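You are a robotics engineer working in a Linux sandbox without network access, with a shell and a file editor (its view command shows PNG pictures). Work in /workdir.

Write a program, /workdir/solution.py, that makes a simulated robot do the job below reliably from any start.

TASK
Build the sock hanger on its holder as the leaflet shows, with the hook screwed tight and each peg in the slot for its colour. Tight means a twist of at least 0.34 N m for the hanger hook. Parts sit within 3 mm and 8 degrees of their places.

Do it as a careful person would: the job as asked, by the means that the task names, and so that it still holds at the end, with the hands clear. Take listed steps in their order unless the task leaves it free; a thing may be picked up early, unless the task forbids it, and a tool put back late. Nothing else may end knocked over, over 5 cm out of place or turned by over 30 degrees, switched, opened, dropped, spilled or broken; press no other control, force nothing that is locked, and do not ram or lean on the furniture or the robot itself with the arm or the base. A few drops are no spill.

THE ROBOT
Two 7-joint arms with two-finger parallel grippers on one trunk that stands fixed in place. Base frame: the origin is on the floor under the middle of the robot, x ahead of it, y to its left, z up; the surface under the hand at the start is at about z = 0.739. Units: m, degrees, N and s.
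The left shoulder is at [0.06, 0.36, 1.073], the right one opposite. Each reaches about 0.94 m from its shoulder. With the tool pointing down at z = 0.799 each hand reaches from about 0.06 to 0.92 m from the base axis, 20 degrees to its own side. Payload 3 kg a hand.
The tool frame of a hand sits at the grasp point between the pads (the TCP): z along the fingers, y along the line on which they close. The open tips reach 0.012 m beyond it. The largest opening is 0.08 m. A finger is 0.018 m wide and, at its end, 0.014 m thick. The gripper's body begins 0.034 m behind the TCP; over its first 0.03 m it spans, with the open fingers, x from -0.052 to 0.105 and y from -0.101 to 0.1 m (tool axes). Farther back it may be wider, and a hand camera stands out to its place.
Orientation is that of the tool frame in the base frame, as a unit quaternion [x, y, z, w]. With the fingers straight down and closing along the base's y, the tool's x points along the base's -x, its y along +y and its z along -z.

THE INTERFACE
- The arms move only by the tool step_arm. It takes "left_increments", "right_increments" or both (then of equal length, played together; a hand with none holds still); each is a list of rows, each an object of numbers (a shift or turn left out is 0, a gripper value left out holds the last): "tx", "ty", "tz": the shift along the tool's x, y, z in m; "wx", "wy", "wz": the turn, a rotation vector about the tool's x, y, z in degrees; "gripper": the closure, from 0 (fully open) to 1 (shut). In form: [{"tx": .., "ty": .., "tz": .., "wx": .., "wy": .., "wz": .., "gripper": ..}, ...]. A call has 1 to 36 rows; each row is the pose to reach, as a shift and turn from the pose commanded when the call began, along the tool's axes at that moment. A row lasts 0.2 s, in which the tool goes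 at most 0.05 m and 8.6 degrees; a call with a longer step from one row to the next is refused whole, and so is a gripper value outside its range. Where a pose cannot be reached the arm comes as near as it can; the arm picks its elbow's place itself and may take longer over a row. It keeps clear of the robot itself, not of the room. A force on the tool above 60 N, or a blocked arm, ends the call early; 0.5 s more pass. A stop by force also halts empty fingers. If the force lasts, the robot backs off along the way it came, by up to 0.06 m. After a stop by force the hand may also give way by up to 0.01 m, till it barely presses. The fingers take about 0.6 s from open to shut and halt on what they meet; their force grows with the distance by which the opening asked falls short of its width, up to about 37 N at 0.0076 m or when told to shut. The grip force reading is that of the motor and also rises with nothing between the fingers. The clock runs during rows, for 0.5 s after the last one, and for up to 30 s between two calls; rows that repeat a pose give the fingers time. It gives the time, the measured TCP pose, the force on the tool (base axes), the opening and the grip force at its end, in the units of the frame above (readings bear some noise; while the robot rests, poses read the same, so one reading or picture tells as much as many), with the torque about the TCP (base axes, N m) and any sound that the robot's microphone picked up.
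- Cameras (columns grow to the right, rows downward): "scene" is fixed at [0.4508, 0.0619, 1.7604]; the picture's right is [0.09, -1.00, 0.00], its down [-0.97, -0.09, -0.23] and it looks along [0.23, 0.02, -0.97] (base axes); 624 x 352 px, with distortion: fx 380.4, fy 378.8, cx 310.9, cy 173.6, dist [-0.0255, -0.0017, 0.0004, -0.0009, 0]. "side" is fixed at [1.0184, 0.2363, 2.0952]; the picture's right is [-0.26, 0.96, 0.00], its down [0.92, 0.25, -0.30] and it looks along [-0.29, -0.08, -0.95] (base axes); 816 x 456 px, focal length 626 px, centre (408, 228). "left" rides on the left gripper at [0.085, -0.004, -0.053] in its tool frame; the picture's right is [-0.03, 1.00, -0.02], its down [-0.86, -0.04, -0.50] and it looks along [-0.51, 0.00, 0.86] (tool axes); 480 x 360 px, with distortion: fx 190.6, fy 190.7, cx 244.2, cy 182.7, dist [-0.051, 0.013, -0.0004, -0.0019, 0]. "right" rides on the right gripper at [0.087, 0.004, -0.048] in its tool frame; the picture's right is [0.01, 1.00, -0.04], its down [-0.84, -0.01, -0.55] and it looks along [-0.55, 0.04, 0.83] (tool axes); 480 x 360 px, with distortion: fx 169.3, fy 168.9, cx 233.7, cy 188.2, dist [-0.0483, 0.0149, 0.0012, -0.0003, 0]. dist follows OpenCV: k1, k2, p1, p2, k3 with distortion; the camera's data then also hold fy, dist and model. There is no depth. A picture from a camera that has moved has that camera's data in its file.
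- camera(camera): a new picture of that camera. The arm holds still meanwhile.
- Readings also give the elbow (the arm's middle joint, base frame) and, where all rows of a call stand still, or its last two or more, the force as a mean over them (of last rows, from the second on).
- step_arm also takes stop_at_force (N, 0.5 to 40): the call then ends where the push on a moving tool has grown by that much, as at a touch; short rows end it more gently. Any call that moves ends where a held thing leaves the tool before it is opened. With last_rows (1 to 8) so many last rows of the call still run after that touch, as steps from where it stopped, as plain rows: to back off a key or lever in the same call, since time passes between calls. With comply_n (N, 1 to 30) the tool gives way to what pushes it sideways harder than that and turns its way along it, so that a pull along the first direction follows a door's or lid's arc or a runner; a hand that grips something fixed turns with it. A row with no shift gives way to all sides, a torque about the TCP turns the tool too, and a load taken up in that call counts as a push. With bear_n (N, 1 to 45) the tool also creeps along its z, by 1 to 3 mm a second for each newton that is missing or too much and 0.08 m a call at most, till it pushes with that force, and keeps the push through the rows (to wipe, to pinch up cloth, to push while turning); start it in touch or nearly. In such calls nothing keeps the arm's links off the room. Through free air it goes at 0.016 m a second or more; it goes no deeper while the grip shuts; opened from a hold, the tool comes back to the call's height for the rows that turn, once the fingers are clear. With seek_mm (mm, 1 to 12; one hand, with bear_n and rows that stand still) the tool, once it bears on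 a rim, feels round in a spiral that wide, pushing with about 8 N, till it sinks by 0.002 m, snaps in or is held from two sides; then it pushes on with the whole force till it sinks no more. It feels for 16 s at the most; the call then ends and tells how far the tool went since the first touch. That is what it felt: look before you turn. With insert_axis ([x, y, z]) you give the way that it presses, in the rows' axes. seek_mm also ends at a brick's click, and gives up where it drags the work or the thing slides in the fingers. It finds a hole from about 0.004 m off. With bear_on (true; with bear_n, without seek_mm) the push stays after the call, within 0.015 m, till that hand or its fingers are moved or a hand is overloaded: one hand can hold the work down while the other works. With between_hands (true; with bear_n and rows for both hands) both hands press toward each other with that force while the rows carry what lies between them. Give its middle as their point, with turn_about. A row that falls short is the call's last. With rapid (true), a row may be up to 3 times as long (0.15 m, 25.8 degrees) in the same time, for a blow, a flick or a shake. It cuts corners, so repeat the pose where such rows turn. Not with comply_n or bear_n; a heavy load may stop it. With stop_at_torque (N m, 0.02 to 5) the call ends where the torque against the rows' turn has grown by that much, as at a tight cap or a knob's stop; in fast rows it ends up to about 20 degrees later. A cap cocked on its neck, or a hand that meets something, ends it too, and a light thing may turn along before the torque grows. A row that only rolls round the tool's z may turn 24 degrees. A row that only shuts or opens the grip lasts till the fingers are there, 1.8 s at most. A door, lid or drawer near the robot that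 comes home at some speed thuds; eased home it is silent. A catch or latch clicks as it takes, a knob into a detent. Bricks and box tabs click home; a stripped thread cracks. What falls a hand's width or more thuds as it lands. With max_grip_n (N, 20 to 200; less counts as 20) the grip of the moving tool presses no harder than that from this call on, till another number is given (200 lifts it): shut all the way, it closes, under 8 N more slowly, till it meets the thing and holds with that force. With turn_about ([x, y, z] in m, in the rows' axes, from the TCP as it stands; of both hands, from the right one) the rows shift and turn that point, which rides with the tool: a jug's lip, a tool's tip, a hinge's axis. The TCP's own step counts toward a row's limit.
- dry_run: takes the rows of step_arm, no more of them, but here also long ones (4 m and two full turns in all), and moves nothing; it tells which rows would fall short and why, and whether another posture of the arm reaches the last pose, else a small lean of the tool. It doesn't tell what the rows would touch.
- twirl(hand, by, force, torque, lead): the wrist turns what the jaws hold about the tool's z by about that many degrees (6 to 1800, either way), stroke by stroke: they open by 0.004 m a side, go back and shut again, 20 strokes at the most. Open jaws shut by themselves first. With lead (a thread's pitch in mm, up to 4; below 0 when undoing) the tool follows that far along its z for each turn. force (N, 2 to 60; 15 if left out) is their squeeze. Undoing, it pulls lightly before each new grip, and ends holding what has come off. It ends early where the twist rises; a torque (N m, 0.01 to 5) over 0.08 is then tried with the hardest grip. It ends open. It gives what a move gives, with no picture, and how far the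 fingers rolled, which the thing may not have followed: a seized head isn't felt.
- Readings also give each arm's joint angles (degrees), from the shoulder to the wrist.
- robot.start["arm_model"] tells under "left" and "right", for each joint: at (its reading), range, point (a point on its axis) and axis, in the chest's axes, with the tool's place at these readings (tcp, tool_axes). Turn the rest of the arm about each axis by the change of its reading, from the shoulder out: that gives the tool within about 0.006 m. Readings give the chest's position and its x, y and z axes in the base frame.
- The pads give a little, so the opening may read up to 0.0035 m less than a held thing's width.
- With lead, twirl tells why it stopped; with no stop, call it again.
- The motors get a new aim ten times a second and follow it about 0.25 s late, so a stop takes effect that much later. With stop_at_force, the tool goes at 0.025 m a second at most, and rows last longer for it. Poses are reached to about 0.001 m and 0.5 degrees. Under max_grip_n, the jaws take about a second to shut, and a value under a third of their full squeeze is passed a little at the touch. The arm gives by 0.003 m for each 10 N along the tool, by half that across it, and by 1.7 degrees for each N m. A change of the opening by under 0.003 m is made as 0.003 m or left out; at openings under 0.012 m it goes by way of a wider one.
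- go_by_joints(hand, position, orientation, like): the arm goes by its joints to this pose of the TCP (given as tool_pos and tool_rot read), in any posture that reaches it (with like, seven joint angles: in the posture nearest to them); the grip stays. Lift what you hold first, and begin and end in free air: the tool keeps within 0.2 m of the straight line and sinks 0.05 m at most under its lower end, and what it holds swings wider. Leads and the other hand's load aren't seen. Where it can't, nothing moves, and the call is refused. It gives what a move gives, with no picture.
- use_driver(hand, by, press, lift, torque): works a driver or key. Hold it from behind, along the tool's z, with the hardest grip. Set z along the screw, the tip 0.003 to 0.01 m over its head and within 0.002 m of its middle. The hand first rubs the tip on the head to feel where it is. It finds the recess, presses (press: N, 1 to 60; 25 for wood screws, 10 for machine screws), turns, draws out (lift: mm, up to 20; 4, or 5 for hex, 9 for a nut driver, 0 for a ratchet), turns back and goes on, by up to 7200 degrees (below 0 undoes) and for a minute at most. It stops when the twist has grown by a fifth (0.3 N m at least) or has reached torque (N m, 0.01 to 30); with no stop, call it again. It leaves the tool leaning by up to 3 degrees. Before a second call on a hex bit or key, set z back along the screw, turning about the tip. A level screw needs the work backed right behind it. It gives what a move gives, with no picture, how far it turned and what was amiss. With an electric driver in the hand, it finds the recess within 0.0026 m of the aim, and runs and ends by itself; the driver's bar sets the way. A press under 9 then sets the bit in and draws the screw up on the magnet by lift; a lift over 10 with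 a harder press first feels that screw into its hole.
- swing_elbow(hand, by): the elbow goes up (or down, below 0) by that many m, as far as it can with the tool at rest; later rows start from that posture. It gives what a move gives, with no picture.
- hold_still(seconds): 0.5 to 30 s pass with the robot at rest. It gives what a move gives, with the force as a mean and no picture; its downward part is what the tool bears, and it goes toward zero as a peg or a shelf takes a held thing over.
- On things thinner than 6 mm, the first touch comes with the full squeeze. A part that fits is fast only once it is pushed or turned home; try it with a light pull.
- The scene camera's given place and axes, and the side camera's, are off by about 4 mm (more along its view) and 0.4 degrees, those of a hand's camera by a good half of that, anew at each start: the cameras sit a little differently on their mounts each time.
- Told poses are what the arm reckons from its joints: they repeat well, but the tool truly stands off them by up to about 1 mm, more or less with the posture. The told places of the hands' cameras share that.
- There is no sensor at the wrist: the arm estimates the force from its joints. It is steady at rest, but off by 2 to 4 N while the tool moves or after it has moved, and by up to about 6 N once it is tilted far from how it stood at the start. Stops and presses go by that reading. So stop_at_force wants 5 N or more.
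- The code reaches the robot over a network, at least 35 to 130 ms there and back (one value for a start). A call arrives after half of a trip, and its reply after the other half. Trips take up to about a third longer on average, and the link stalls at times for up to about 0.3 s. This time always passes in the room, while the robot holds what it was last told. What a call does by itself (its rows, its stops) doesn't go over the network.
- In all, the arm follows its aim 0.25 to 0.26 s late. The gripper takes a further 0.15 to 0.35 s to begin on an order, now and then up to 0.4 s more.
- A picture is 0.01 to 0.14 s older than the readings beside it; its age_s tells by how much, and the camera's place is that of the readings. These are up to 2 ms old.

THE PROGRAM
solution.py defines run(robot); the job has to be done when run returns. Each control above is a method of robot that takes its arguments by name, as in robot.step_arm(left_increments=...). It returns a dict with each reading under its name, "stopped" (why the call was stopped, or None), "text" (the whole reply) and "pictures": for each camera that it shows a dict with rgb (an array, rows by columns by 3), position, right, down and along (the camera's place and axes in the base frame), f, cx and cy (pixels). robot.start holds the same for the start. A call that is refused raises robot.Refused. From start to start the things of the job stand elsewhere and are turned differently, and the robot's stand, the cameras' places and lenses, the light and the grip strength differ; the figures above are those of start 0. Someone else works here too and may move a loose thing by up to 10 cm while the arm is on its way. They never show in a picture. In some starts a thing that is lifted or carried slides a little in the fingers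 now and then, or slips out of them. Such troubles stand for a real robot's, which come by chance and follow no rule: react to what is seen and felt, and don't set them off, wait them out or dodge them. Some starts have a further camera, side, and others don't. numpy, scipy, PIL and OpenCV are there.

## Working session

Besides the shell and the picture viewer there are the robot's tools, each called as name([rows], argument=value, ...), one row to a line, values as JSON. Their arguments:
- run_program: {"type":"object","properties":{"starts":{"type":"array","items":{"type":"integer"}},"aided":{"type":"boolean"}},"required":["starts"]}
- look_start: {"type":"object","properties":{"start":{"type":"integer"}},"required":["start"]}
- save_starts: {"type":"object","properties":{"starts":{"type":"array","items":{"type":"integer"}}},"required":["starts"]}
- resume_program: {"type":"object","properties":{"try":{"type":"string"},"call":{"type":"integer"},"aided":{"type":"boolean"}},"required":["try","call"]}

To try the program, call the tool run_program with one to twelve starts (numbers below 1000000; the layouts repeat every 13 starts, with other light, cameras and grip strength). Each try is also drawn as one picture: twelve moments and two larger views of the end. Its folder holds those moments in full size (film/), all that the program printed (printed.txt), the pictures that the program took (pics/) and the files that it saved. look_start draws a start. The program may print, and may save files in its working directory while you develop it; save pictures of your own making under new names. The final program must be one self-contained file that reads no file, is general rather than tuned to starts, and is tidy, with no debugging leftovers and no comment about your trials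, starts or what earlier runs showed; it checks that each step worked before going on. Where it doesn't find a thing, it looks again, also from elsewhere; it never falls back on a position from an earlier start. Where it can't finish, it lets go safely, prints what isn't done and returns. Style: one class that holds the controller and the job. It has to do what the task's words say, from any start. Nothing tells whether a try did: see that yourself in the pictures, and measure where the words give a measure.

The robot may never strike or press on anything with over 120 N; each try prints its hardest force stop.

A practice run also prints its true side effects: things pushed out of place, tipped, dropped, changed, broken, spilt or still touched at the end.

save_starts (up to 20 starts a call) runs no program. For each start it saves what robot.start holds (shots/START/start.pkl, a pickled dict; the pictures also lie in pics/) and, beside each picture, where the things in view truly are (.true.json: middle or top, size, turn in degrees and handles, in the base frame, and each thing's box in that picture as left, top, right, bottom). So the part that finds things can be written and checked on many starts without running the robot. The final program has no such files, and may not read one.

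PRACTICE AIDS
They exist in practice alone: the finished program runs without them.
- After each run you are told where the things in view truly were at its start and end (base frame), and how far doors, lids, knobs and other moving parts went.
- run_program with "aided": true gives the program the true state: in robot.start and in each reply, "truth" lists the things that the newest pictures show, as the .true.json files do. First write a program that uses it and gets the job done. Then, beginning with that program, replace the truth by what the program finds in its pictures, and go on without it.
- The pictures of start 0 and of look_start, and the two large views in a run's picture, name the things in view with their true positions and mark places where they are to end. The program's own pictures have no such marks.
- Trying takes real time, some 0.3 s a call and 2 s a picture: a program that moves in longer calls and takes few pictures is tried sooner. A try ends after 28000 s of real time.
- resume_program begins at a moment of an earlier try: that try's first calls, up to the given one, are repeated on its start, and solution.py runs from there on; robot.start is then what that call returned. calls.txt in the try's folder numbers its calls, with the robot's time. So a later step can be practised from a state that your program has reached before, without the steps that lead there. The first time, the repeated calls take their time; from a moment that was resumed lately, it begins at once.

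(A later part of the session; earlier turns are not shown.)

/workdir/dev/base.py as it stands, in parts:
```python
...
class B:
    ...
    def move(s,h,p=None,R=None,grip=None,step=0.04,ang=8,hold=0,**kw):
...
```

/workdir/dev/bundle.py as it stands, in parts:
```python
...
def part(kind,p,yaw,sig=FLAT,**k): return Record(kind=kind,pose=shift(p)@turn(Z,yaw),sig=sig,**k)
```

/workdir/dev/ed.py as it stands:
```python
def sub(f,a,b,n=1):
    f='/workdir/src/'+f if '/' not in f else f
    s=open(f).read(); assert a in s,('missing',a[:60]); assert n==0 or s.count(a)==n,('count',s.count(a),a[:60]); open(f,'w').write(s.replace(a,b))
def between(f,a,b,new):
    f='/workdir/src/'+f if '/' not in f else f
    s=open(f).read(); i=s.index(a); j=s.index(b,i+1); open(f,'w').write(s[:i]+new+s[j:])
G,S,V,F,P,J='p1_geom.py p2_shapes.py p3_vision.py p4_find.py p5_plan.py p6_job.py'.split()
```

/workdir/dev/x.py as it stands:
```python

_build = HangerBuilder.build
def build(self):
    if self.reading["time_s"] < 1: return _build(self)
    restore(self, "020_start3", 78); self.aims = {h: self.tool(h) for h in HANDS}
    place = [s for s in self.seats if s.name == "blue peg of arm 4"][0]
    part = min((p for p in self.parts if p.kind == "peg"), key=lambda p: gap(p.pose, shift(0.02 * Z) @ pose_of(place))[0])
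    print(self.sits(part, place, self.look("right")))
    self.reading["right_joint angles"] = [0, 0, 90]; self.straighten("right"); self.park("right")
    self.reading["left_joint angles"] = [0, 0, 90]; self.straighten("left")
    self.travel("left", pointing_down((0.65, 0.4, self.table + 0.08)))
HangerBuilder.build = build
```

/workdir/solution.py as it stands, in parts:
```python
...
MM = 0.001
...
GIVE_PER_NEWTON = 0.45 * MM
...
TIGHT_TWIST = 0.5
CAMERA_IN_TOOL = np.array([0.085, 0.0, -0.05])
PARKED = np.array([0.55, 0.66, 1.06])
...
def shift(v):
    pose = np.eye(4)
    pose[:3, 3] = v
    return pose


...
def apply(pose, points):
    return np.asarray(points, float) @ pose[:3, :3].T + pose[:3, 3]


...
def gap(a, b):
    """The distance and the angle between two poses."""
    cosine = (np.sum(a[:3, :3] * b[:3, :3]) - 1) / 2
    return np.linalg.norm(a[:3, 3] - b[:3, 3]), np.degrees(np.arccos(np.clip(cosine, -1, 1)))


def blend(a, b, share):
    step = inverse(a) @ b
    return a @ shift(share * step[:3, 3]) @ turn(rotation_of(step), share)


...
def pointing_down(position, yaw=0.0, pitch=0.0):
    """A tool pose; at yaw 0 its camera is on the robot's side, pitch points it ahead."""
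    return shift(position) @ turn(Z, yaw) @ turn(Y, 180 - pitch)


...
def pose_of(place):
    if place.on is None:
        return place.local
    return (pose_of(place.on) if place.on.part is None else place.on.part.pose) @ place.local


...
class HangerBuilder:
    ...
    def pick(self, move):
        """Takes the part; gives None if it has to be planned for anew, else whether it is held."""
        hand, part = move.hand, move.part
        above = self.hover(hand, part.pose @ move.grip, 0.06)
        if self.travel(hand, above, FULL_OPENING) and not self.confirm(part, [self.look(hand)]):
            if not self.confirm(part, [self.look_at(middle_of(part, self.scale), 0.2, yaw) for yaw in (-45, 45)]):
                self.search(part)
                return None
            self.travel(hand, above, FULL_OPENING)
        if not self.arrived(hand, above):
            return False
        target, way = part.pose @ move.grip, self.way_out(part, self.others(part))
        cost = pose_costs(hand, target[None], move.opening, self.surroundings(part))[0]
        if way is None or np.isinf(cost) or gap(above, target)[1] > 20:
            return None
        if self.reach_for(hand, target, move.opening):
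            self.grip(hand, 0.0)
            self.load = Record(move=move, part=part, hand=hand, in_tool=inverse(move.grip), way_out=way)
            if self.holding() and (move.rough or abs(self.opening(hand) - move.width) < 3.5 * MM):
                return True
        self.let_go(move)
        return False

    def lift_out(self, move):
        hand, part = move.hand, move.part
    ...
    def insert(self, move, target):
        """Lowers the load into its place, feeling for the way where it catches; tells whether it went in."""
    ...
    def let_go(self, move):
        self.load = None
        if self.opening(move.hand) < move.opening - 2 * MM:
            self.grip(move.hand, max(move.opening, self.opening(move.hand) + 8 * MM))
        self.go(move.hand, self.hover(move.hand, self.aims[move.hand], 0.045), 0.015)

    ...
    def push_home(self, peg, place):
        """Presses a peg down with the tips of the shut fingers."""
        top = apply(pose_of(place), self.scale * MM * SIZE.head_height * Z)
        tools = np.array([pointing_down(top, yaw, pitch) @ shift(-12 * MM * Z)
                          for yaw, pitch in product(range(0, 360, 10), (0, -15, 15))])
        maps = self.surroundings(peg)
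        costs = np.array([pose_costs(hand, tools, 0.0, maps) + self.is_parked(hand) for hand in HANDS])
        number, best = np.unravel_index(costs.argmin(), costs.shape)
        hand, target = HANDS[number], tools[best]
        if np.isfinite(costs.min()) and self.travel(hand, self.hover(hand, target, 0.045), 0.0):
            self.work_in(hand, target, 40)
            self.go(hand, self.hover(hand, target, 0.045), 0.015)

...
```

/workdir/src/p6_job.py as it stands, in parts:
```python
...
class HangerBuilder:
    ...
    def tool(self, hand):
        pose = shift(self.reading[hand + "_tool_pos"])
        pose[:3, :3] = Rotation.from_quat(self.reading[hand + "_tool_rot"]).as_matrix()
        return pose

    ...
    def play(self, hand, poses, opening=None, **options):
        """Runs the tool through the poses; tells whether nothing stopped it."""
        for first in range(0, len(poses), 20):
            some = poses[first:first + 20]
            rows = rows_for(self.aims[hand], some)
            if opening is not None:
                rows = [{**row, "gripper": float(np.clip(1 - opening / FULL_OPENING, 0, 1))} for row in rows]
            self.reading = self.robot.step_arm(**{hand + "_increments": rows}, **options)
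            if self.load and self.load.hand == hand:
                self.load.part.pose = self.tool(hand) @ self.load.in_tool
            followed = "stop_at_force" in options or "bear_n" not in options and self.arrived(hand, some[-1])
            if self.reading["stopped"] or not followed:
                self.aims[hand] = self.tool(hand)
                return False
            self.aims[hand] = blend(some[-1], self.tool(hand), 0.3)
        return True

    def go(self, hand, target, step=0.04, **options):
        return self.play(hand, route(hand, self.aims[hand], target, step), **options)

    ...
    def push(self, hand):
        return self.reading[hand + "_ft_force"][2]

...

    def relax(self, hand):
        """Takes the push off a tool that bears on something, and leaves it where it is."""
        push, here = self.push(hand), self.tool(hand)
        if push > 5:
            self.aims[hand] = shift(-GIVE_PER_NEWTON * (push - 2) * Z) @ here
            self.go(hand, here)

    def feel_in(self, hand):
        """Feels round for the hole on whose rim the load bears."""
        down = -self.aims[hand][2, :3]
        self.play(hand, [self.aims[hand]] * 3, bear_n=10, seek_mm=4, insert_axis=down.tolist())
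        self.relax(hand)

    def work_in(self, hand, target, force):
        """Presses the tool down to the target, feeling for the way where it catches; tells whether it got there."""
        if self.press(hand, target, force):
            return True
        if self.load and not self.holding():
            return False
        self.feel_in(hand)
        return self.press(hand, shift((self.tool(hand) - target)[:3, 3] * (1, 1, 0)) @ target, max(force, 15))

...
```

```bash
cd /workdir && cat > /tmp/e.py <<'EOF'
exec(open('/workdir/dev/ed.py').read())
sub(J,'''        tools = np.array([pointing_down(top, yaw, pitch) @ shift(-12 * MM * Z)
''','''        tools = np.array([pointing_down(top, yaw, pitch) @ shift(-TIP_EDGE * (np.sign(pitch), 1, 1))
''')
sub(J,'Presses a peg down with the tips of the shut fingers.','Presses on the middle of a peg\'s head with the tips of the shut fingers.')
sub(G,'CAMERA_IN_TOOL =','TIP_EDGE = MM * np.array([7, 0, 11.5])\nCAMERA_IN_TOOL =')
sub(J,'''        self.let_go(move)
        if done and place.on is None and not move.rough:''','''        self.let_go(move)
        if done and place.on is not None and place.on.part.kind == "arm" and gap(part.pose, pose_of(place))[0] > 2.5 * MM:
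            self.push_home(part, place)
        if done and place.on is None and not move.rough:''')
EOF
python /tmp/e.py; python - <<'EOF'
import sys; sys.path.insert(0,'/workdir/dev')
from lib import *
T=pointing_down(0*Z,0,15); print(apply(T,TIP_EDGE), apply(T,TIP_EDGE*(-1,1,1)))
EOF
sed -i '/straighten\|self.travel/d' dev/x.py; cat src/p*.py dev/debug.py dev/x.py > solution.py
```

```text
[-0.0038  0.     -0.0129] [ 0.0097  0.     -0.0093]
```

resume_program(try="020_start3", call=516, aided=true)

```text
start 3: the program ran to its end; ended at 942 s after 12 calls; force stops 0; side effects: none; picture: runs/022_start3/film.png
truly, at the start (base frame, m): hanger hub middle [0.835, 0.515, 0.758], turned -158.0 degrees; hanger arm middle [0.884, 0.251, 0.742], turned -165.0 degrees; hanger arm middle [0.635, 0.142, 0.742], turned 175.0 degrees; hanger arm middle [0.669, 0.292, 0.742], turned 12.0 degrees; hanger arm middle [0.784, 0.345, 0.742], turned -76.0 degrees; hanger peg middle [0.603, -0.166, 0.78], turned 74.0 degrees; hanger peg middle [0.624, -0.265, 0.78], turned 74.0 degrees; hanger peg middle [0.804, -0.192, 0.78], turned 59.0 degrees; hanger peg middle [0.636, -0.222, 0.78], turned 74.0 degrees; hanger peg middle [0.781, -0.23, 0.78], turned -119.0 degrees; hanger peg middle [0.591, -0.209, 0.78], turned 74.0 degrees; hanger peg middle [0.828, -0.153, 0.78], turned 59.0 degrees; hanger peg middle [0.821, -0.255, 0.78], turned 59.0 degrees; hanger peg middle [0.648, -0.178, 0.78], turned 74.0 degrees; hanger peg middle [0.868, -0.178, 0.78], turned 59.0 degrees; hanger peg middle [0.578, -0.252, 0.78], turned 74.0 degrees
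truly, at the end (base frame, m): hanger hub middle [0.72, 0.073, 0.811], turned 134.0 degrees; hanger arm middle [0.659, 0.132, 0.812], turned 136.0 degrees; hanger arm middle [0.781, 0.131, 0.812], turned 43.0 degrees; hanger arm middle [0.66, 0.013, 0.812], turned -135.0 degrees; hanger arm middle [0.781, 0.015, 0.812], turned -43.0 degrees; hanger peg middle [0.764, 0.031, 0.793], turned 136.0 degrees; hanger peg middle [0.677, 0.116, 0.793], turned 137.0 degrees; hanger peg middle [0.677, 0.03, 0.792], turned -135.0 degrees; hanger peg middle [0.764, 0.115, 0.793], turned 44.0 degrees; hanger peg middle [0.781, -0.23, 0.78], turned -120.0 degrees; hanger peg middle [0.59, -0.209, 0.78], turned 74.0 degrees; hanger peg middle [0.787, 0.008, 0.793], turned 138.0 degrees; hanger peg middle [0.821, -0.254, 0.78], turned 58.0 degrees; hanger peg middle [0.648, -0.178, 0.78], turned 74.0 degrees; hanger peg middle [0.868, -0.177, 0.78], turned 59.0 degrees; hanger peg middle [0.578, -0.252, 0.78], turned 74.0 degrees
True
```

```bash
cd /workdir && dev/ln 022_start3 1 80 200 | grep -v "travel\|refit arm"| sed 's/ q \[[^]]*\]//'
```

```text
PIC 0 right
 height_in_place peg/blue(787.7 7.1 848.7|y136.4 t0.4) blue peg of arm 4 view0
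 refit peg 0.54 n49 /8 d [0. 0. 0.] [0. 0. 0.] (787.7 7.1 848.7|y136.4 t0.4) TRUE d[ 2.2 5.8 -10.2] y139.0 t8
 look_at [0.7892 0.0105 0.8254] 0.16 0
 #2 r 11r g80 [778.2 11.2 914.5] F [-1.6, -2.6, -1.4] Tz 0.14 w80.1/0 t923 
 PIC 1 right
 height_in_place peg/blue(787.7 7.1 848.7|y136.4 t0.4) blue peg of arm 4 view1
 refit peg 0.50 n40 /8 d [0. 0. 0.] [0. 0. 0.] (787.7 7.1 848.7|y136.4 t0.4) TRUE d[ 2.2 5.8 -10.2] y139.0 t8
 push_home peg/blue(787.7 7.1 848.7|y136.4 t0.4) blue peg of arm 4
 #4 r 2r g0 [793.5 11.4 894.7] F [-1.5, -1.7, -0.2] Tz -0.04 w0.0/29 t925 
 work_in right (793.6 11.1 849.3|y-170.0 t165.0) 40
 #5 r 9r {'saf': 40} [794.8 12.8 863.5] F [-1.0, -1.4, 14.6] Tz 0.0 w0.0/29 t927 
 #6 r 11r {'saf': 25.4} [795.4 15. 850.9] F [-0.5, 1.9, 23.8] Tz 0.28 w0.0/29 t930 
 #7 r 4r {'saf': 16.2} [795.2 14.9 849.5] F [-8.2, -1.9, 34.2] Tz 0.25 w0.0/29 t932 
 #8 r 1r [794.3 13.8 849.7] F [-0.5, 2.1, 12.9] Tz 0.15 w0.0/29 t932 
 =press True 
 =work_in True 
 #9 r 3r [793.2 8.6 885. ] F [0.0, -1.8, -0.3] Tz -0.03 w0.0/28 t934 
 look_at [0.7899 0.0104 0.8254] 0.16 60
 #10 r 11r g80 [774.4 -15.9 893.5] F [-0.4, 0.6, -0.7] Tz -0.04 w79.8/0 t936 
 PIC 2 right
 height_in_place peg/blue(787.7 7.1 848.7|y136.4 t0.4) blue peg of arm 4 view2
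 refit peg 0.72 n65 /8 d [ -0.5 0.8 -23.4] [ 0.5 0.5 -179.4] (787.2 7.9 825.4|y-43.0 t0.0) TRUE d[-0.2 0.1 -0.8] y138.0 t2
 =height_in_place -7.112e-05 
=sits True 
#12 r 18r [ 548.9 -660.9 1060. ] F [-1.3, 1.6, -0.6] Tz -0.12 w79.8/0 t942 
```

```bash
cd /workdir && cat > /tmp/e.py <<'EOF'
exec(open('/workdir/dev/ed.py').read())
sub(J,'''            self.aims[hand] = blend(some[-1], self.tool(hand), 0.3)
''','''            self.aims[hand] = blend(some[-1], self.tool(hand), 0 if "stop_at_force" in options else 0.3)
''')
between(J,'    def relax(self','    def work_in(','''    def relax(self, hand):
        """Takes the push off a tool that bears on something, and leaves it where it is."""
        if self.push(hand) > 5:
            self.go(hand, shift(-MM * Z) @ self.tool(hand))

    def feel_in(self, hand):
        """Feels round for the hole on whose rim the load bears."""
        down = -self.aims[hand][2, :3]
        self.play(hand, [self.aims[hand]] * 3, bear_n=10, seek_mm=4, insert_axis=down.tolist())
        self.aims[hand] = shift(-GIVE_PER_NEWTON * self.push(hand) * Z) @ self.tool(hand)
        self.relax(hand)

''')
EOF
python /tmp/e.py; grep -n "def press" -A12 src/p6_job.py; cat src/p*.py dev/debug.py > solution.py; python -c "import ast;ast.parse(open('/workdir/solution.py').read())"
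```

```text
61:    def press(self, hand, target, force):
62-        """Lowers the tool until it bottoms, with about that force at most; tells whether it reached the target."""
63-        free = self.go(hand, shift(4 * MM * Z) @ target, 5 * MM, stop_at_force=force)
64-        for _ in range(3):
65-            if free and self.height_over(hand, target) > MM:
66-                deeper = shift(-(self.height_over(hand, target) + 6 * MM) * Z) @ self.aims[hand]
67-                free = self.go(hand, deeper, 2 * MM, stop_at_force=float(np.clip(force - self.push(hand), 7, force)))
68-        self.relax(hand)
69-        return self.height_over(hand, target) < 2.5 * MM
70-
71-    def relax(self, hand):
72-        """Takes the push off a tool that bears on something, and leaves it where it is."""
73-        if self.push(hand) > 5:
```

run_program(starts=[14,15,16,17,18,20,22,23,24,12], aided=true)

```text
start 14: the program ran to its end; ended at 1064 s after 583 calls; force stops 0; side effects: none; picture: runs/023_start14/film.png
truly, at the start (base frame, m): hanger hub middle [0.57, 0.006, 0.759], turned -115.0 degrees; hanger arm middle [0.604, 0.226, 0.744], turned 10.0 degrees; hanger arm middle [0.73, 0.341, 0.744], turned -104.0 degrees; hanger arm middle [0.593, 0.365, 0.744], turned 54.0 degrees; hanger arm middle [0.758, 0.107, 0.744], turned -86.0 degrees; hanger peg middle [0.629, -0.137, 0.781], turned 108.0 degrees; hanger peg middle [0.702, -0.208, 0.781], turned 108.0 degrees; hanger peg middle [0.784, -0.134, 0.781], turned 104.0 degrees; hanger peg middle [0.657, -0.223, 0.781], turned 108.0 degrees; hanger peg middle [0.806, -0.221, 0.781], turned 104.0 degrees; hanger peg middle [0.643, -0.18, 0.781], turned 108.0 degrees; hanger peg middle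 [0.84, -0.167, 0.781], turned 104.0 degrees; hanger peg middle [0.795, -0.178, 0.781], turned 104.0 degrees; hanger peg middle [0.688, -0.166, 0.781], turned 108.0 degrees; hanger peg middle [0.83, -0.123, 0.781], turned 104.0 degrees; hanger peg middle [0.674, -0.123, 0.781], turned 108.0 degrees
truly, at the end (base frame, m): hanger hub middle [0.713, 0.038, 0.812], turned -41.0 degrees; hanger arm middle [0.649, 0.092, 0.814], turned 139.0 degrees; hanger arm middle [0.776, -0.017, 0.814], turned -41.0 degrees; hanger arm middle [0.768, 0.101, 0.814], turned 49.0 degrees; hanger arm middle [0.658, -0.026, 0.814], turned -131.0 degrees; hanger peg middle [0.753, 0.084, 0.794], turned -130.0 degrees; hanger peg middle [0.673, -0.008, 0.794], turned -131.0 degrees; hanger peg middle [0.759, -0.002, 0.794], turned 139.0 degrees; hanger peg middle [0.667, 0.077, 0.794], turned -40.0 degrees; hanger peg middle [0.642, 0.099, 0.794], turned -41.0 degrees; hanger peg middle [0.774, 0.109, 0.794], turned 49.0 degrees; hanger peg middle [0.784, -0.024, 0.794], turned 138.0 degrees; hanger peg middle [0.652, -0.033, 0.794], turned 51.0 degrees; hanger peg middle [0.616, 0.12, 0.794], turned 138.0 degrees; hanger peg middle [0.63, -0.059, 0.794], turned -130.0 degrees; hanger peg middle [0.796, 0.133, 0.794], turned 48.0 degrees

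start 15: the program ran to its end; ended at 1205 s after 665 calls; force stops 0; side effects: none; picture: runs/023_start15/film.png
truly, at the start (base frame, m): hanger hub middle [0.923, 0.543, 0.763], turned 104.0 degrees; hanger arm middle [0.65, 0.357, 0.748], turned 82.0 degrees; hanger arm middle [0.772, 0.506, 0.748], turned -87.0 degrees; hanger arm middle [0.576, 0.253, 0.748], turned -40.0 degrees; hanger arm middle [0.702, 0.337, 0.748], turned 81.0 degrees; hanger peg middle [0.588, -0.095, 0.784], turned 95.0 degrees; hanger peg middle [0.637, -0.135, 0.784], turned 95.0 degrees; hanger peg middle [0.751, -0.102, 0.784], turned 57.0 degrees; hanger peg middle [0.634, -0.091, 0.784], turned 95.0 degrees; hanger peg middle [0.813, -0.09, 0.784], turned 57.0 degrees; hanger peg middle [0.592, -0.138, 0.784], turned 93.0 degrees; hanger peg middle [0.789, -0.126, 0.784], turned -123.0 degrees; hanger peg middle [0.765, -0.163, 0.784], turned 57.0 degrees; hanger peg middle [0.641, -0.178, 0.784], turned 95.0 degrees; hanger peg middle [0.727, -0.138, 0.784], turned 57.0 degrees; hanger peg middle [0.596, -0.182, 0.784], turned 95.0 degrees
truly, at the end (base frame, m): hanger hub middle [0.725, 0.164, 0.814], turned 50.0 degrees; hanger arm middle [0.776, 0.227, 0.815], turned 51.0 degrees; hanger arm middle [0.672, 0.102, 0.815], turned -130.0 degrees; hanger arm middle [0.789, 0.114, 0.815], turned -38.0 degrees; hanger arm middle [0.663, 0.216, 0.815], turned 140.0 degrees; hanger peg middle [0.762, 0.209, 0.796], turned -128.0 degrees; hanger peg middle [0.687, 0.119, 0.796], turned 49.0 degrees; hanger peg middle [0.68, 0.202, 0.796], turned 142.0 degrees; hanger peg middle [0.771, 0.128, 0.796], turned 142.0 degrees; hanger peg middle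 [0.782, 0.234, 0.796], turned 51.0 degrees; hanger peg middle [0.796, 0.108, 0.796], turned 140.0 degrees; hanger peg middle [0.666, 0.094, 0.796], turned -130.0 degrees; hanger peg middle [0.656, 0.222, 0.797], turned 141.0 degrees; hanger peg middle [0.632, 0.243, 0.796], turned 140.0 degrees; hanger peg middle [0.822, 0.088, 0.796], turned 141.0 degrees; hanger peg middle [0.802, 0.259, 0.796], turned 52.0 degrees
The hanger isn't finished: the arms don't line up with the holder. Parts not in place: none.

start 16: the program ran to its end; ended at 1229 s after 673 calls; force stops 0; side effects: none; picture: runs/023_start16/film.png
truly, at the start (base frame, m): hanger hub middle [0.835, 0.515, 0.758], turned -158.0 degrees; hanger arm middle [0.884, 0.25, 0.742], turned -165.0 degrees; hanger arm middle [0.635, 0.142, 0.742], turned 175.0 degrees; hanger arm middle [0.669, 0.292, 0.742], turned 12.0 degrees; hanger arm middle [0.784, 0.345, 0.742], turned -76.0 degrees; hanger peg middle [0.603, -0.166, 0.78], turned 74.0 degrees; hanger peg middle [0.624, -0.265, 0.78], turned 74.0 degrees; hanger peg middle [0.804, -0.192, 0.78], turned 59.0 degrees; hanger peg middle [0.636, -0.222, 0.78], turned 74.0 degrees; hanger peg middle [0.781, -0.23, 0.78], turned -119.0 degrees; hanger peg middle [0.59, -0.209, 0.78], turned 74.0 degrees; hanger peg middle [0.828, -0.153, 0.78], turned 59.0 degrees; hanger peg middle [0.821, -0.255, 0.78], turned 59.0 degrees; hanger peg middle [0.648, -0.179, 0.78], turned 74.0 degrees; hanger peg middle [0.868, -0.178, 0.78], turned 59.0 degrees; hanger peg middle [0.578, -0.253, 0.78], turned 74.0 degrees
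truly, at the end (base frame, m): hanger hub middle [0.72, 0.073, 0.811], turned -136.0 degrees; hanger arm middle [0.661, 0.134, 0.812], turned 134.0 degrees; hanger arm middle [0.78, 0.132, 0.812], turned 44.0 degrees; hanger arm middle [0.66, 0.014, 0.812], turned -136.0 degrees; hanger arm middle [0.779, 0.013, 0.812], turned -46.0 degrees; hanger peg middle [0.763, 0.115, 0.792], turned -136.0 degrees; hanger peg middle [0.678, 0.117, 0.792], turned 135.0 degrees; hanger peg middle [0.762, 0.029, 0.793], turned 135.0 degrees; hanger peg middle [0.677, 0.031, 0.792], turned -135.0 degrees; hanger peg middle [0.653, 0.008, 0.793], turned -135.0 degrees; hanger peg middle [0.787, 0.138, 0.793], turned 43.0 degrees; hanger peg middle [0.654, 0.141, 0.792], turned 136.0 degrees; hanger peg middle [0.786, 0.006, 0.792], turned 135.0 degrees; hanger peg middle [0.811, 0.162, 0.793], turned 43.0 degrees; hanger peg middle [0.631, 0.164, 0.793], turned 136.0 degrees; hanger peg middle [0.809, -0.018, 0.792], turned 131.0 degrees

start 17: the program ran to its end; ended at 1660 s after 778 calls; force stops 0; side effects: none; picture: runs/023_start17/film.png
truly, at the start (base frame, m): hanger hub middle [0.623, 0.379, 0.761], turned 153.0 degrees; hanger arm middle [0.55, 0.267, 0.746], turned 84.0 degrees; hanger arm middle [0.728, 0.228, 0.746], turned -125.0 degrees; hanger arm middle [0.766, 0.1, 0.746], turned -83.0 degrees; hanger arm middle [0.819, 0.314, 0.746], turned -85.0 degrees; hanger peg middle [0.662, -0.227, 0.782], turned 78.0 degrees; hanger peg middle [0.688, -0.323, 0.782], turned -105.0 degrees; hanger peg middle [0.811, -0.234, 0.782], turned 75.0 degrees; hanger peg middle [0.707, -0.237, 0.782], turned -99.0 degrees; hanger peg middle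 [0.822, -0.192, 0.782], turned 75.0 degrees; hanger peg middle [0.653, -0.27, 0.782], turned 78.0 degrees; hanger peg middle [0.834, -0.149, 0.782], turned 75.0 degrees; hanger peg middle [0.866, -0.204, 0.782], turned 75.0 degrees; hanger peg middle [0.697, -0.28, 0.782], turned 78.0 degrees; hanger peg middle [0.878, -0.161, 0.782], turned 75.0 degrees; hanger peg middle [0.643, -0.313, 0.782], turned 78.0 degrees
truly, at the end (base frame, m): hanger hub middle [0.77, 0.077, 0.799], turned 82.0 degrees; hanger arm middle [0.779, 0.159, 0.797], turned 84.0 degrees; hanger arm middle [0.763, -0.005, 0.803], turned -94.0 degrees; hanger arm middle [0.851, 0.068, 0.794], turned -6.0 degrees; hanger arm middle [0.689, 0.09, 0.806], turned 171.0 degrees; hanger peg middle [0.776, 0.135, 0.779], turned 85.0 degrees; hanger peg middle [0.763, 0.016, 0.785], turned 85.0 degrees; hanger peg middle [0.71, 0.086, 0.785], turned 172.0 degrees; hanger peg middle [0.826, 0.07, 0.777], turned -5.0 degrees; hanger peg middle [0.678, 0.091, 0.788], turned -6.0 degrees; hanger peg middle [0.86, 0.065, 0.784], turned 174.0 degrees; hanger peg middle [0.761, -0.015, 0.785], turned 87.0 degrees; hanger peg middle [0.779, 0.168, 0.778], turned 84.0 degrees; hanger peg middle [0.698, -0.096, 0.742], turned -40.0 degrees; hanger peg middle [0.815, -0.057, 0.749], turned -133.0 degrees; hanger peg middle [0.781, 0.2, 0.777], turned 84.0 degrees
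The hanger isn't finished: no red peg could be brought to its seat. Parts not in place: red peg of arm 2, red peg of arm 3, red peg of arm 4.

start 18: the program ran to its end; ended at 1106 s after 579 calls; force stops 0; side effects: none; picture: runs/023_start18/film.png
truly, at the start (base frame, m): hanger hub middle [0.625, 0.166, 0.772], turned -43.0 degrees; hanger arm middle [0.65, 0.345, 0.758], turned 62.0 degrees; hanger arm middle [0.822, 0.326, 0.758], turned -178.0 degrees; hanger arm middle [0.742, 0.129, 0.758], turned -79.0 degrees; hanger arm middle [0.788, 0.279, 0.758], turned 0.0 degrees; hanger peg middle [0.657, -0.166, 0.793], turned -95.0 degrees; hanger peg middle [0.693, -0.255, 0.793], turned 85.0 degrees; hanger peg middle [0.824, -0.263, 0.793], turned 99.0 degrees; hanger peg middle [0.701, -0.17, 0.793], turned 88.0 degrees; hanger peg middle [0.787, -0.312, 0.793], turned 99.0 degrees; hanger peg middle [0.653, -0.208, 0.793], turned 85.0 degrees; hanger peg middle [0.781, -0.27, 0.793], turned 99.0 degrees; hanger peg middle [0.831, -0.305, 0.793], turned -80.0 degrees; hanger peg middle [0.697, -0.212, 0.793], turned 85.0 degrees; hanger peg middle [0.774, -0.228, 0.793], turned 99.0 degrees; hanger peg middle [0.649, -0.25, 0.793], turned 85.0 degrees
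truly, at the end (base frame, m): hanger hub middle [0.742, 0.002, 0.822], turned 43.0 degrees; hanger arm middle [0.8, 0.056, 0.824], turned 43.0 degrees; hanger arm middle [0.688, 0.06, 0.824], turned 133.0 degrees; hanger arm middle [0.796, -0.055, 0.824], turned -47.0 degrees; hanger arm middle [0.684, -0.052, 0.824], turned -137.0 degrees; hanger peg middle [0.784, 0.041, 0.805], turned -140.0 degrees; hanger peg middle [0.703, 0.044, 0.805], turned 134.0 degrees; hanger peg middle [0.7, -0.037, 0.805], turned 43.0 degrees; hanger peg middle [0.781, -0.039, 0.805], turned -47.0 degrees; hanger peg middle [0.678, -0.058, 0.805], turned 44.0 degrees; hanger peg middle [0.807, 0.062, 0.805], turned -136.0 degrees; hanger peg middle [0.682, 0.067, 0.805], turned -47.0 degrees; hanger peg middle [0.803, -0.062, 0.805], turned -47.0 degrees; hanger peg middle [0.66, 0.09, 0.805], turned -49.0 degrees; hanger peg middle [0.824, -0.085, 0.805], turned 132.0 degrees; hanger peg middle [0.83, 0.084, 0.805], turned 43.0 degrees

start 20: the program ran to its end; ended at 1121 s after 581 calls; force stops 0; side effects: none; picture: runs/023_start20/film.png
truly, at the start (base frame, m): hanger hub middle [0.537, 0.441, 0.758], turned -81.0 degrees; hanger arm middle [0.792, 0.353, 0.744], turned -4.0 degrees; hanger arm middle [0.716, 0.426, 0.744], turned 21.0 degrees; hanger arm middle [0.641, 0.146, 0.744], turned 40.0 degrees; hanger arm middle [0.871, 0.477, 0.744], turned -28.0 degrees; hanger peg middle [0.616, -0.078, 0.779], turned 108.0 degrees; hanger peg middle [0.643, -0.159, 0.779], turned 108.0 degrees; hanger peg middle [0.773, -0.113, 0.779], turned 92.0 degrees; hanger peg middle [0.672, -0.104, 0.779], turned 108.0 degrees; hanger peg middle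 [0.776, -0.156, 0.779], turned 94.0 degrees; hanger peg middle [0.629, -0.118, 0.779], turned 108.0 degrees; hanger peg middle [0.818, -0.11, 0.779], turned -87.0 degrees; hanger peg middle [0.77, -0.07, 0.779], turned 95.0 degrees; hanger peg middle [0.686, -0.145, 0.779], turned 108.0 degrees; hanger peg middle [0.815, -0.067, 0.779], turned -88.0 degrees; hanger peg middle [0.659, -0.063, 0.779], turned 108.0 degrees
truly, at the end (base frame, m): hanger hub middle [0.741, 0.116, 0.809], turned -128.0 degrees; hanger arm middle [0.789, 0.181, 0.81], turned 54.0 degrees; hanger arm middle [0.691, 0.054, 0.81], turned -129.0 degrees; hanger arm middle [0.679, 0.167, 0.81], turned 141.0 degrees; hanger arm middle [0.806, 0.069, 0.81], turned -36.0 degrees; hanger peg middle [0.705, 0.071, 0.792], turned 50.0 degrees; hanger peg middle [0.788, 0.082, 0.792], turned 143.0 degrees; hanger peg middle [0.696, 0.152, 0.792], turned 139.0 degrees; hanger peg middle [0.776, 0.163, 0.792], turned -127.0 degrees; hanger peg middle [0.685, 0.046, 0.792], turned 52.0 degrees; hanger peg middle [0.795, 0.188, 0.792], turned 54.0 degrees; hanger peg middle [0.671, 0.172, 0.792], turned -39.0 degrees; hanger peg middle [0.814, 0.063, 0.792], turned 143.0 degrees; hanger peg middle [0.84, 0.044, 0.792], turned 143.0 degrees; hanger peg middle [0.647, 0.192, 0.792], turned -42.0 degrees; hanger peg middle [0.814, 0.214, 0.792], turned 53.0 degrees
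The hanger isn't finished: the arms don't line up with the holder. Parts not in place: none.

start 22: the program ran to its end; ended at 663 s after 311 calls; force stops 0; side effects: none; picture: runs/023_start22/film.png
truly, at the start (base frame, m): hanger hub middle [0.9, 0.151, 0.756], turned 5.0 degrees; hanger arm middle [0.772, 0.18, 0.742], turned -43.0 degrees; hanger arm middle [0.605, -0.141, 0.742], turned 42.0 degrees; hanger arm middle [0.859, -0.046, 0.742], turned -89.0 degrees; hanger arm middle [0.752, -0.178, 0.742], turned 65.0 degrees; hanger peg middle [0.563, -0.265, 0.777], turned 94.0 degrees; hanger peg middle [0.613, -0.348, 0.777], turned -85.0 degrees; hanger peg middle [0.803, -0.385, 0.777], turned 80.0 degrees; hanger peg middle [0.608, -0.262, 0.777], turned 93.0 degrees; hanger peg middle [0.81, -0.343, 0.777], turned -102.0 degrees; hanger peg middle [0.566, -0.308, 0.777], turned 94.0 degrees; hanger peg middle [0.862, -0.309, 0.777], turned 80.0 degrees; hanger peg middle [0.854, -0.351, 0.777], turned 80.0 degrees; hanger peg middle [0.61, -0.305, 0.777], turned 94.0 degrees; hanger peg middle [0.847, -0.393, 0.777], turned 80.0 degrees; hanger peg middle [0.569, -0.351, 0.777], turned 94.0 degrees
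truly, at the end (base frame, m): hanger hub middle [0.74, -0.068, 0.759], turned -139.0 degrees; hanger arm middle [0.828, -0.06, 0.746], turned -10.0 degrees; hanger arm middle [0.797, -0.123, 0.75], turned -47.0 degrees; hanger arm middle [0.765, -0.048, 0.806], turned 39.0 degrees; hanger arm middle [0.693, -0.003, 0.75], turned 129.0 degrees; hanger peg middle [0.563, -0.265, 0.777], turned 94.0 degrees; hanger peg middle [0.613, -0.348, 0.777], turned -85.0 degrees; hanger peg middle [0.803, -0.385, 0.777], turned 80.0 degrees; hanger peg middle [0.608, -0.262, 0.777], turned 93.0 degrees; hanger peg middle [0.81, -0.343, 0.777], turned -102.0 degrees; hanger peg middle [0.566, -0.308, 0.777], turned 94.0 degrees; hanger peg middle [0.862, -0.309, 0.777], turned 80.0 degrees; hanger peg middle [0.854, -0.351, 0.777], turned 80.0 degrees; hanger peg middle [0.61, -0.305, 0.777], turned 94.0 degrees; hanger peg middle [0.847, -0.393, 0.777], turned 80.0 degrees; hanger peg middle [0.569, -0.351, 0.777], turned 94.0 degrees
The hanger isn't finished: no teal hook could be brought to its seat. Parts not in place: hook, yellow peg of arm 1, yellow peg of arm 2, yellow peg of arm 3, yellow peg of arm 4, blue peg of arm 1, blue peg of arm 2, blue peg of arm 3, blue peg of arm 4, red peg of arm 1, red peg of arm 2, red peg of arm 3, red peg of arm 4.

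start 23: the program ran to its end; ended at 1355 s after 676 calls; force stops 1, the hardest at 60 N; side effects: none; picture: runs/023_start23/film.png
truly, at the start (base frame, m): hanger hub middle [0.759, 0.237, 0.773], turned 10.0 degrees; hanger arm middle [0.634, 0.24, 0.758], turned 73.0 degrees; hanger arm middle [0.918, 0.14, 0.758], turned 96.0 degrees; hanger arm middle [0.622, 0.109, 0.758], turned 176.0 degrees; hanger arm middle [0.834, 0.042, 0.758], turned -32.0 degrees; hanger peg middle [0.624, -0.279, 0.794], turned -97.0 degrees; hanger peg middle [0.621, -0.323, 0.794], turned 86.0 degrees; hanger peg middle [0.766, -0.317, 0.794], turned 60.0 degrees; hanger peg middle [0.67, -0.282, 0.794], turned 86.0 degrees; hanger peg middle [0.788, -0.279, 0.794], turned 60.0 degrees; hanger peg middle [0.664, -0.37, 0.794], turned 86.0 degrees; hanger peg middle [0.81, -0.241, 0.794], turned 60.0 degrees; hanger peg middle [0.85, -0.264, 0.794], turned 60.0 degrees; hanger peg middle [0.667, -0.326, 0.794], turned 86.0 degrees; hanger peg middle [0.806, -0.34, 0.794], turned 60.0 degrees; hanger peg middle [0.618, -0.367, 0.794], turned 89.0 degrees
truly, at the end (base frame, m): hanger hub middle [0.732, -0.033, 0.825], turned 42.0 degrees; hanger arm middle [0.678, 0.029, 0.826], turned 131.0 degrees; hanger arm middle [0.794, 0.022, 0.826], turned 42.0 degrees; hanger arm middle [0.787, -0.095, 0.826], turned -49.0 degrees; hanger arm middle [0.671, -0.088, 0.826], turned -138.0 degrees; hanger peg middle [0.777, 0.006, 0.807], turned -137.0 degrees; hanger peg middle [0.688, -0.072, 0.807], turned 41.0 degrees; hanger peg middle [0.693, 0.011, 0.807], turned 133.0 degrees; hanger peg middle [0.772, -0.078, 0.807], turned -49.0 degrees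; hanger peg middle [0.671, 0.036, 0.808], turned -51.0 degrees; hanger peg middle [0.802, 0.028, 0.807], turned -137.0 degrees; hanger peg middle [0.793, -0.102, 0.807], turned 131.0 degrees; hanger peg middle [0.664, -0.094, 0.807], turned 42.0 degrees; hanger peg middle [0.826, 0.05, 0.807], turned -139.0 degrees; hanger peg middle [0.815, -0.127, 0.807], turned 131.0 degrees; hanger peg middle [0.639, -0.116, 0.807], turned 44.0 degrees

start 24: the program ran to its end; ended at 985 s after 478 calls; force stops 0; side effects: none; picture: runs/023_start24/film.png
truly, at the start (base frame, m): hanger hub middle [0.889, 0.288, 0.766], turned 89.0 degrees; hanger arm middle [0.684, -0.07, 0.751], turned 43.0 degrees; hanger arm middle [0.688, 0.132, 0.751], turned -95.0 degrees; hanger arm middle [0.871, -0.064, 0.751], turned 18.0 degrees; hanger arm middle [0.588, 0.045, 0.751], turned -90.0 degrees; hanger peg middle [0.593, -0.258, 0.787], turned 74.0 degrees; hanger peg middle [0.625, -0.312, 0.787], turned 74.0 degrees; hanger peg middle [0.815, -0.384, 0.787], turned 59.0 degrees; hanger peg middle [0.637, -0.27, 0.787], turned 74.0 degrees; hanger peg middle [0.754, -0.398, 0.787], turned 59.0 degrees; hanger peg middle [0.581, -0.299, 0.787], turned 74.0 degrees; hanger peg middle [0.798, -0.323, 0.787], turned 59.0 degrees; hanger peg middle [0.776, -0.36, 0.787], turned 59.0 degrees; hanger peg middle [0.613, -0.354, 0.787], turned 74.0 degrees; hanger peg middle [0.793, -0.421, 0.787], turned 59.0 degrees; hanger peg middle [0.569, -0.341, 0.787], turned 74.0 degrees
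truly, at the end (base frame, m): hanger hub middle [0.729, -0.073, 0.817], turned 44.0 degrees; hanger arm middle [0.671, -0.017, 0.818], turned 137.0 degrees; hanger arm middle [0.673, -0.131, 0.818], turned -133.0 degrees; hanger arm middle [0.787, -0.016, 0.818], turned 45.0 degrees; hanger arm middle [0.789, -0.128, 0.818], turned -42.0 degrees; hanger peg middle [0.689, -0.115, 0.799], turned 46.0 degrees; hanger peg middle [0.772, -0.113, 0.799], turned -40.0 degrees; hanger peg middle [0.771, -0.032, 0.799], turned 43.0 degrees; hanger peg middle [0.688, -0.032, 0.799], turned 139.0 degrees; hanger peg middle [0.724, -0.287, 0.747], turned -164.0 degrees; hanger peg middle [0.667, -0.138, 0.799], turned 47.0 degrees; hanger peg middle [0.664, -0.01, 0.799], turned -43.0 degrees; hanger peg middle [0.794, -0.009, 0.799], turned -137.0 degrees; hanger peg middle [0.613, -0.354, 0.787], turned 74.0 degrees; hanger peg middle [0.793, -0.421, 0.787], turned 60.0 degrees; hanger peg middle [0.569, -0.341, 0.787], turned 74.0 degrees
The hanger isn't finished: no blue peg could be brought to its seat. Parts not in place: blue peg of arm 4, red peg of arm 1, red peg of arm 2, red peg of arm 3, red peg of arm 4.

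start 12: the program ran to its end; ended at 696 s after 361 calls; force stops 0; side effects: none; picture: runs/023_start12/film.png
truly, at the start (base frame, m): hanger hub middle [0.783, -0.118, 0.763], turned 97.0 degrees; hanger arm middle [0.596, 0.189, 0.747], turned -89.0 degrees; hanger arm middle [0.901, 0.244, 0.747], turned 146.0 degrees; hanger arm middle [0.883, 0.369, 0.747], turned -156.0 degrees; hanger arm middle [0.672, -0.065, 0.747], turned 121.0 degrees; hanger peg middle [0.813, -0.317, 0.785], turned 96.0 degrees; hanger peg middle [0.679, -0.314, 0.785], turned 93.0 degrees; hanger peg middle [0.854, -0.223, 0.785], turned 98.0 degrees; hanger peg middle [0.806, -0.226, 0.785], turned 96.0 degrees; hanger peg middle [0.676, -0.268, 0.785], turned 92.0 degrees; hanger peg middle [0.681, -0.359, 0.785], turned 93.0 degrees; hanger peg middle [0.86, -0.313, 0.785], turned 94.0 degrees; hanger peg middle [0.726, -0.311, 0.785], turned -83.0 degrees; hanger peg middle [0.729, -0.356, 0.785], turned 93.0 degrees; hanger peg middle [0.857, -0.268, 0.785], turned 94.0 degrees; hanger peg middle [0.81, -0.272, 0.785], turned -86.0 degrees
truly, at the end (base frame, m): hanger hub middle [0.763, -0.009, 0.816], turned 48.0 degrees; hanger arm middle [0.828, -0.064, 0.817], turned -40.0 degrees; hanger arm middle [0.821, 0.053, 0.817], turned 47.0 degrees; hanger arm middle [0.708, -0.074, 0.817], turned -130.0 degrees; hanger arm middle [0.697, 0.044, 0.817], turned 142.0 degrees; hanger peg middle [0.723, -0.056, 0.798], turned -128.0 degrees; hanger peg middle [0.81, -0.049, 0.798], turned -43.0 degrees; hanger peg middle [0.854, -0.223, 0.785], turned 98.0 degrees; hanger peg middle [0.716, 0.029, 0.798], turned 144.0 degrees; hanger peg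 middle [0.676, -0.268, 0.785], turned 92.0 degrees; hanger peg middle [0.681, -0.359, 0.785], turned 93.0 degrees; hanger peg middle [0.86, -0.314, 0.785], turned 94.0 degrees; hanger peg middle [0.726, -0.311, 0.785], turned -83.0 degrees; hanger peg middle [0.729, -0.356, 0.785], turned 93.0 degrees; hanger peg middle [0.857, -0.268, 0.785], turned 94.0 degrees; hanger peg middle [0.81, -0.272, 0.785], turned -86.0 degrees
The hanger isn't finished: no yellow peg could be brought to its seat. Parts not in place: yellow peg of arm 1, blue peg of arm 1, blue peg of arm 2, blue peg of arm 3, blue peg of arm 4, red peg of arm 1, red peg of arm 2, red peg of arm 3, red peg of arm 4.
```

```bash
cd /workdir && dev/st runs/023_*
```

```text
_start12 huR12 arL17> arL6 arL7 arL5 !con:295 !con:312 S@26 arL5 arL5 feel hoL18t94> hoL4 peR5 push peR1 peR1
_start14 huR0 feel arL7 arL3 arL1 hoL50t94> S@26 arL0 hoL16t108> hoL0 peR3 peR3 peL2 peR1 peR4 peL2 peR1 peR0 peR4 !con:1096 peR3 peL1 peR0 swin swin swin
_start15 huL46> S@14 huL0 arL3 arL1 arL1 arL0 hoL16t94> hoL0 !con:474 !con:491 S@38 hoL0 peR4 peL2 peL1 peL1 peR9> peR6 peL2 peL0 peR0 peL5 peL2 peR0 peL0 push swin swin swin swin swin swin swin swin !squ:1596
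_start16 huL2 !con:104 !con:121 S@16 huL0 arL1 arL1 feel !ins:310 feel arL6 arL1 hoL26t94> hoL12t94> !con:497 !con:512 S@41 hoL15t93> hoL0 peR3 peR2 peR1 peL0 peR4 peR3 peL1 peR0 peR3 peL3 peR3 peR1 swin swin swin swin
_start17 arL12> huL0 arL2 arL1 feel arL0 arL0 hoL13t93> hoL0 peL5 peR4 push peR2 push peR2 push peR10 push feel push feel peR4 push peR3 peR1 push feel peL10 push peR7 feel push feel push push !sit:1355 S@77 peR2 push push push !sit:1499 S@88 peR0 push push push !sit:1646 S@99 peL24t86> peR0 feel !ins:1782 feel !ins:1798 feel !ins:1814 !del:1816 put_ peR0 feel !ins:1883 push push push !sit:1970 S@121
_start18 huL1 feel arL4 arL3 arL2 feel arL1 hoL23t94> hoL1 !con:403 !con:420 S@32 hoL1 peL7 peR4 peR4 peR1 peR6 push peR3 peR0 peR0 peL7 push peR4 peR0 push peR0 swin swin swin swin
_start20 hoL56t94> !pic:113 hoL56t94> !con:125 !con:142 S@17 hoL56t108> SLIP S@23 huL0 arL3 arL0 arL0 arL0 hoL16t108> hoL0 !con:561 peR4 peL3 SLIP !del:790 S@56 peL3 peL2 peL1 peL6 peR6 peR1 peL0 peR5 peL4 peR2 peL0 swin swin swin swin swin swin swin swin !squ:1528
_start22 arR35> !tra:117 !del:118 put_ S@14 arR43> !pic:200 arR43> !con:212 !con:230 S@23 arR39> S@29 huL7 arR4 arL1 arL1 arR34t179> arL23t180> !con:605 !con:622 S@50 arR5 hoL15t94> hoR2 !scr:815 S@62
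_start23 arL34> S@14 arL46> !pic:187 arL46> !con:199 !con:216 S@23 huL1 arR6 arL0 SLIP !tra:415 !del:416 S@39 arL0 arL0 arL46> S@51 arL4 hoL14t94> hoR0 peR4 peR3 peR2 peR1 peR5 peR2 peR1 peR1 feel !ins:1285 feel !ins:1301 peR6 peR2 peR0 peR0 swin swin swin swin swin
_start24 arL8> huL4 arR14 arR14 arR2 feel arL1 arL0 hoL15t94> hoR0 !con:452 !con:470 S@34 hoR0 peR3 peR3 peR2 peR1 peR3 push peR1 peR1 feel !ins:1036 feel !ins:1058 feel !ins:1080 !del:1082 put_ SLIP !tra:1089 !del:1090 S@72 peR0
```

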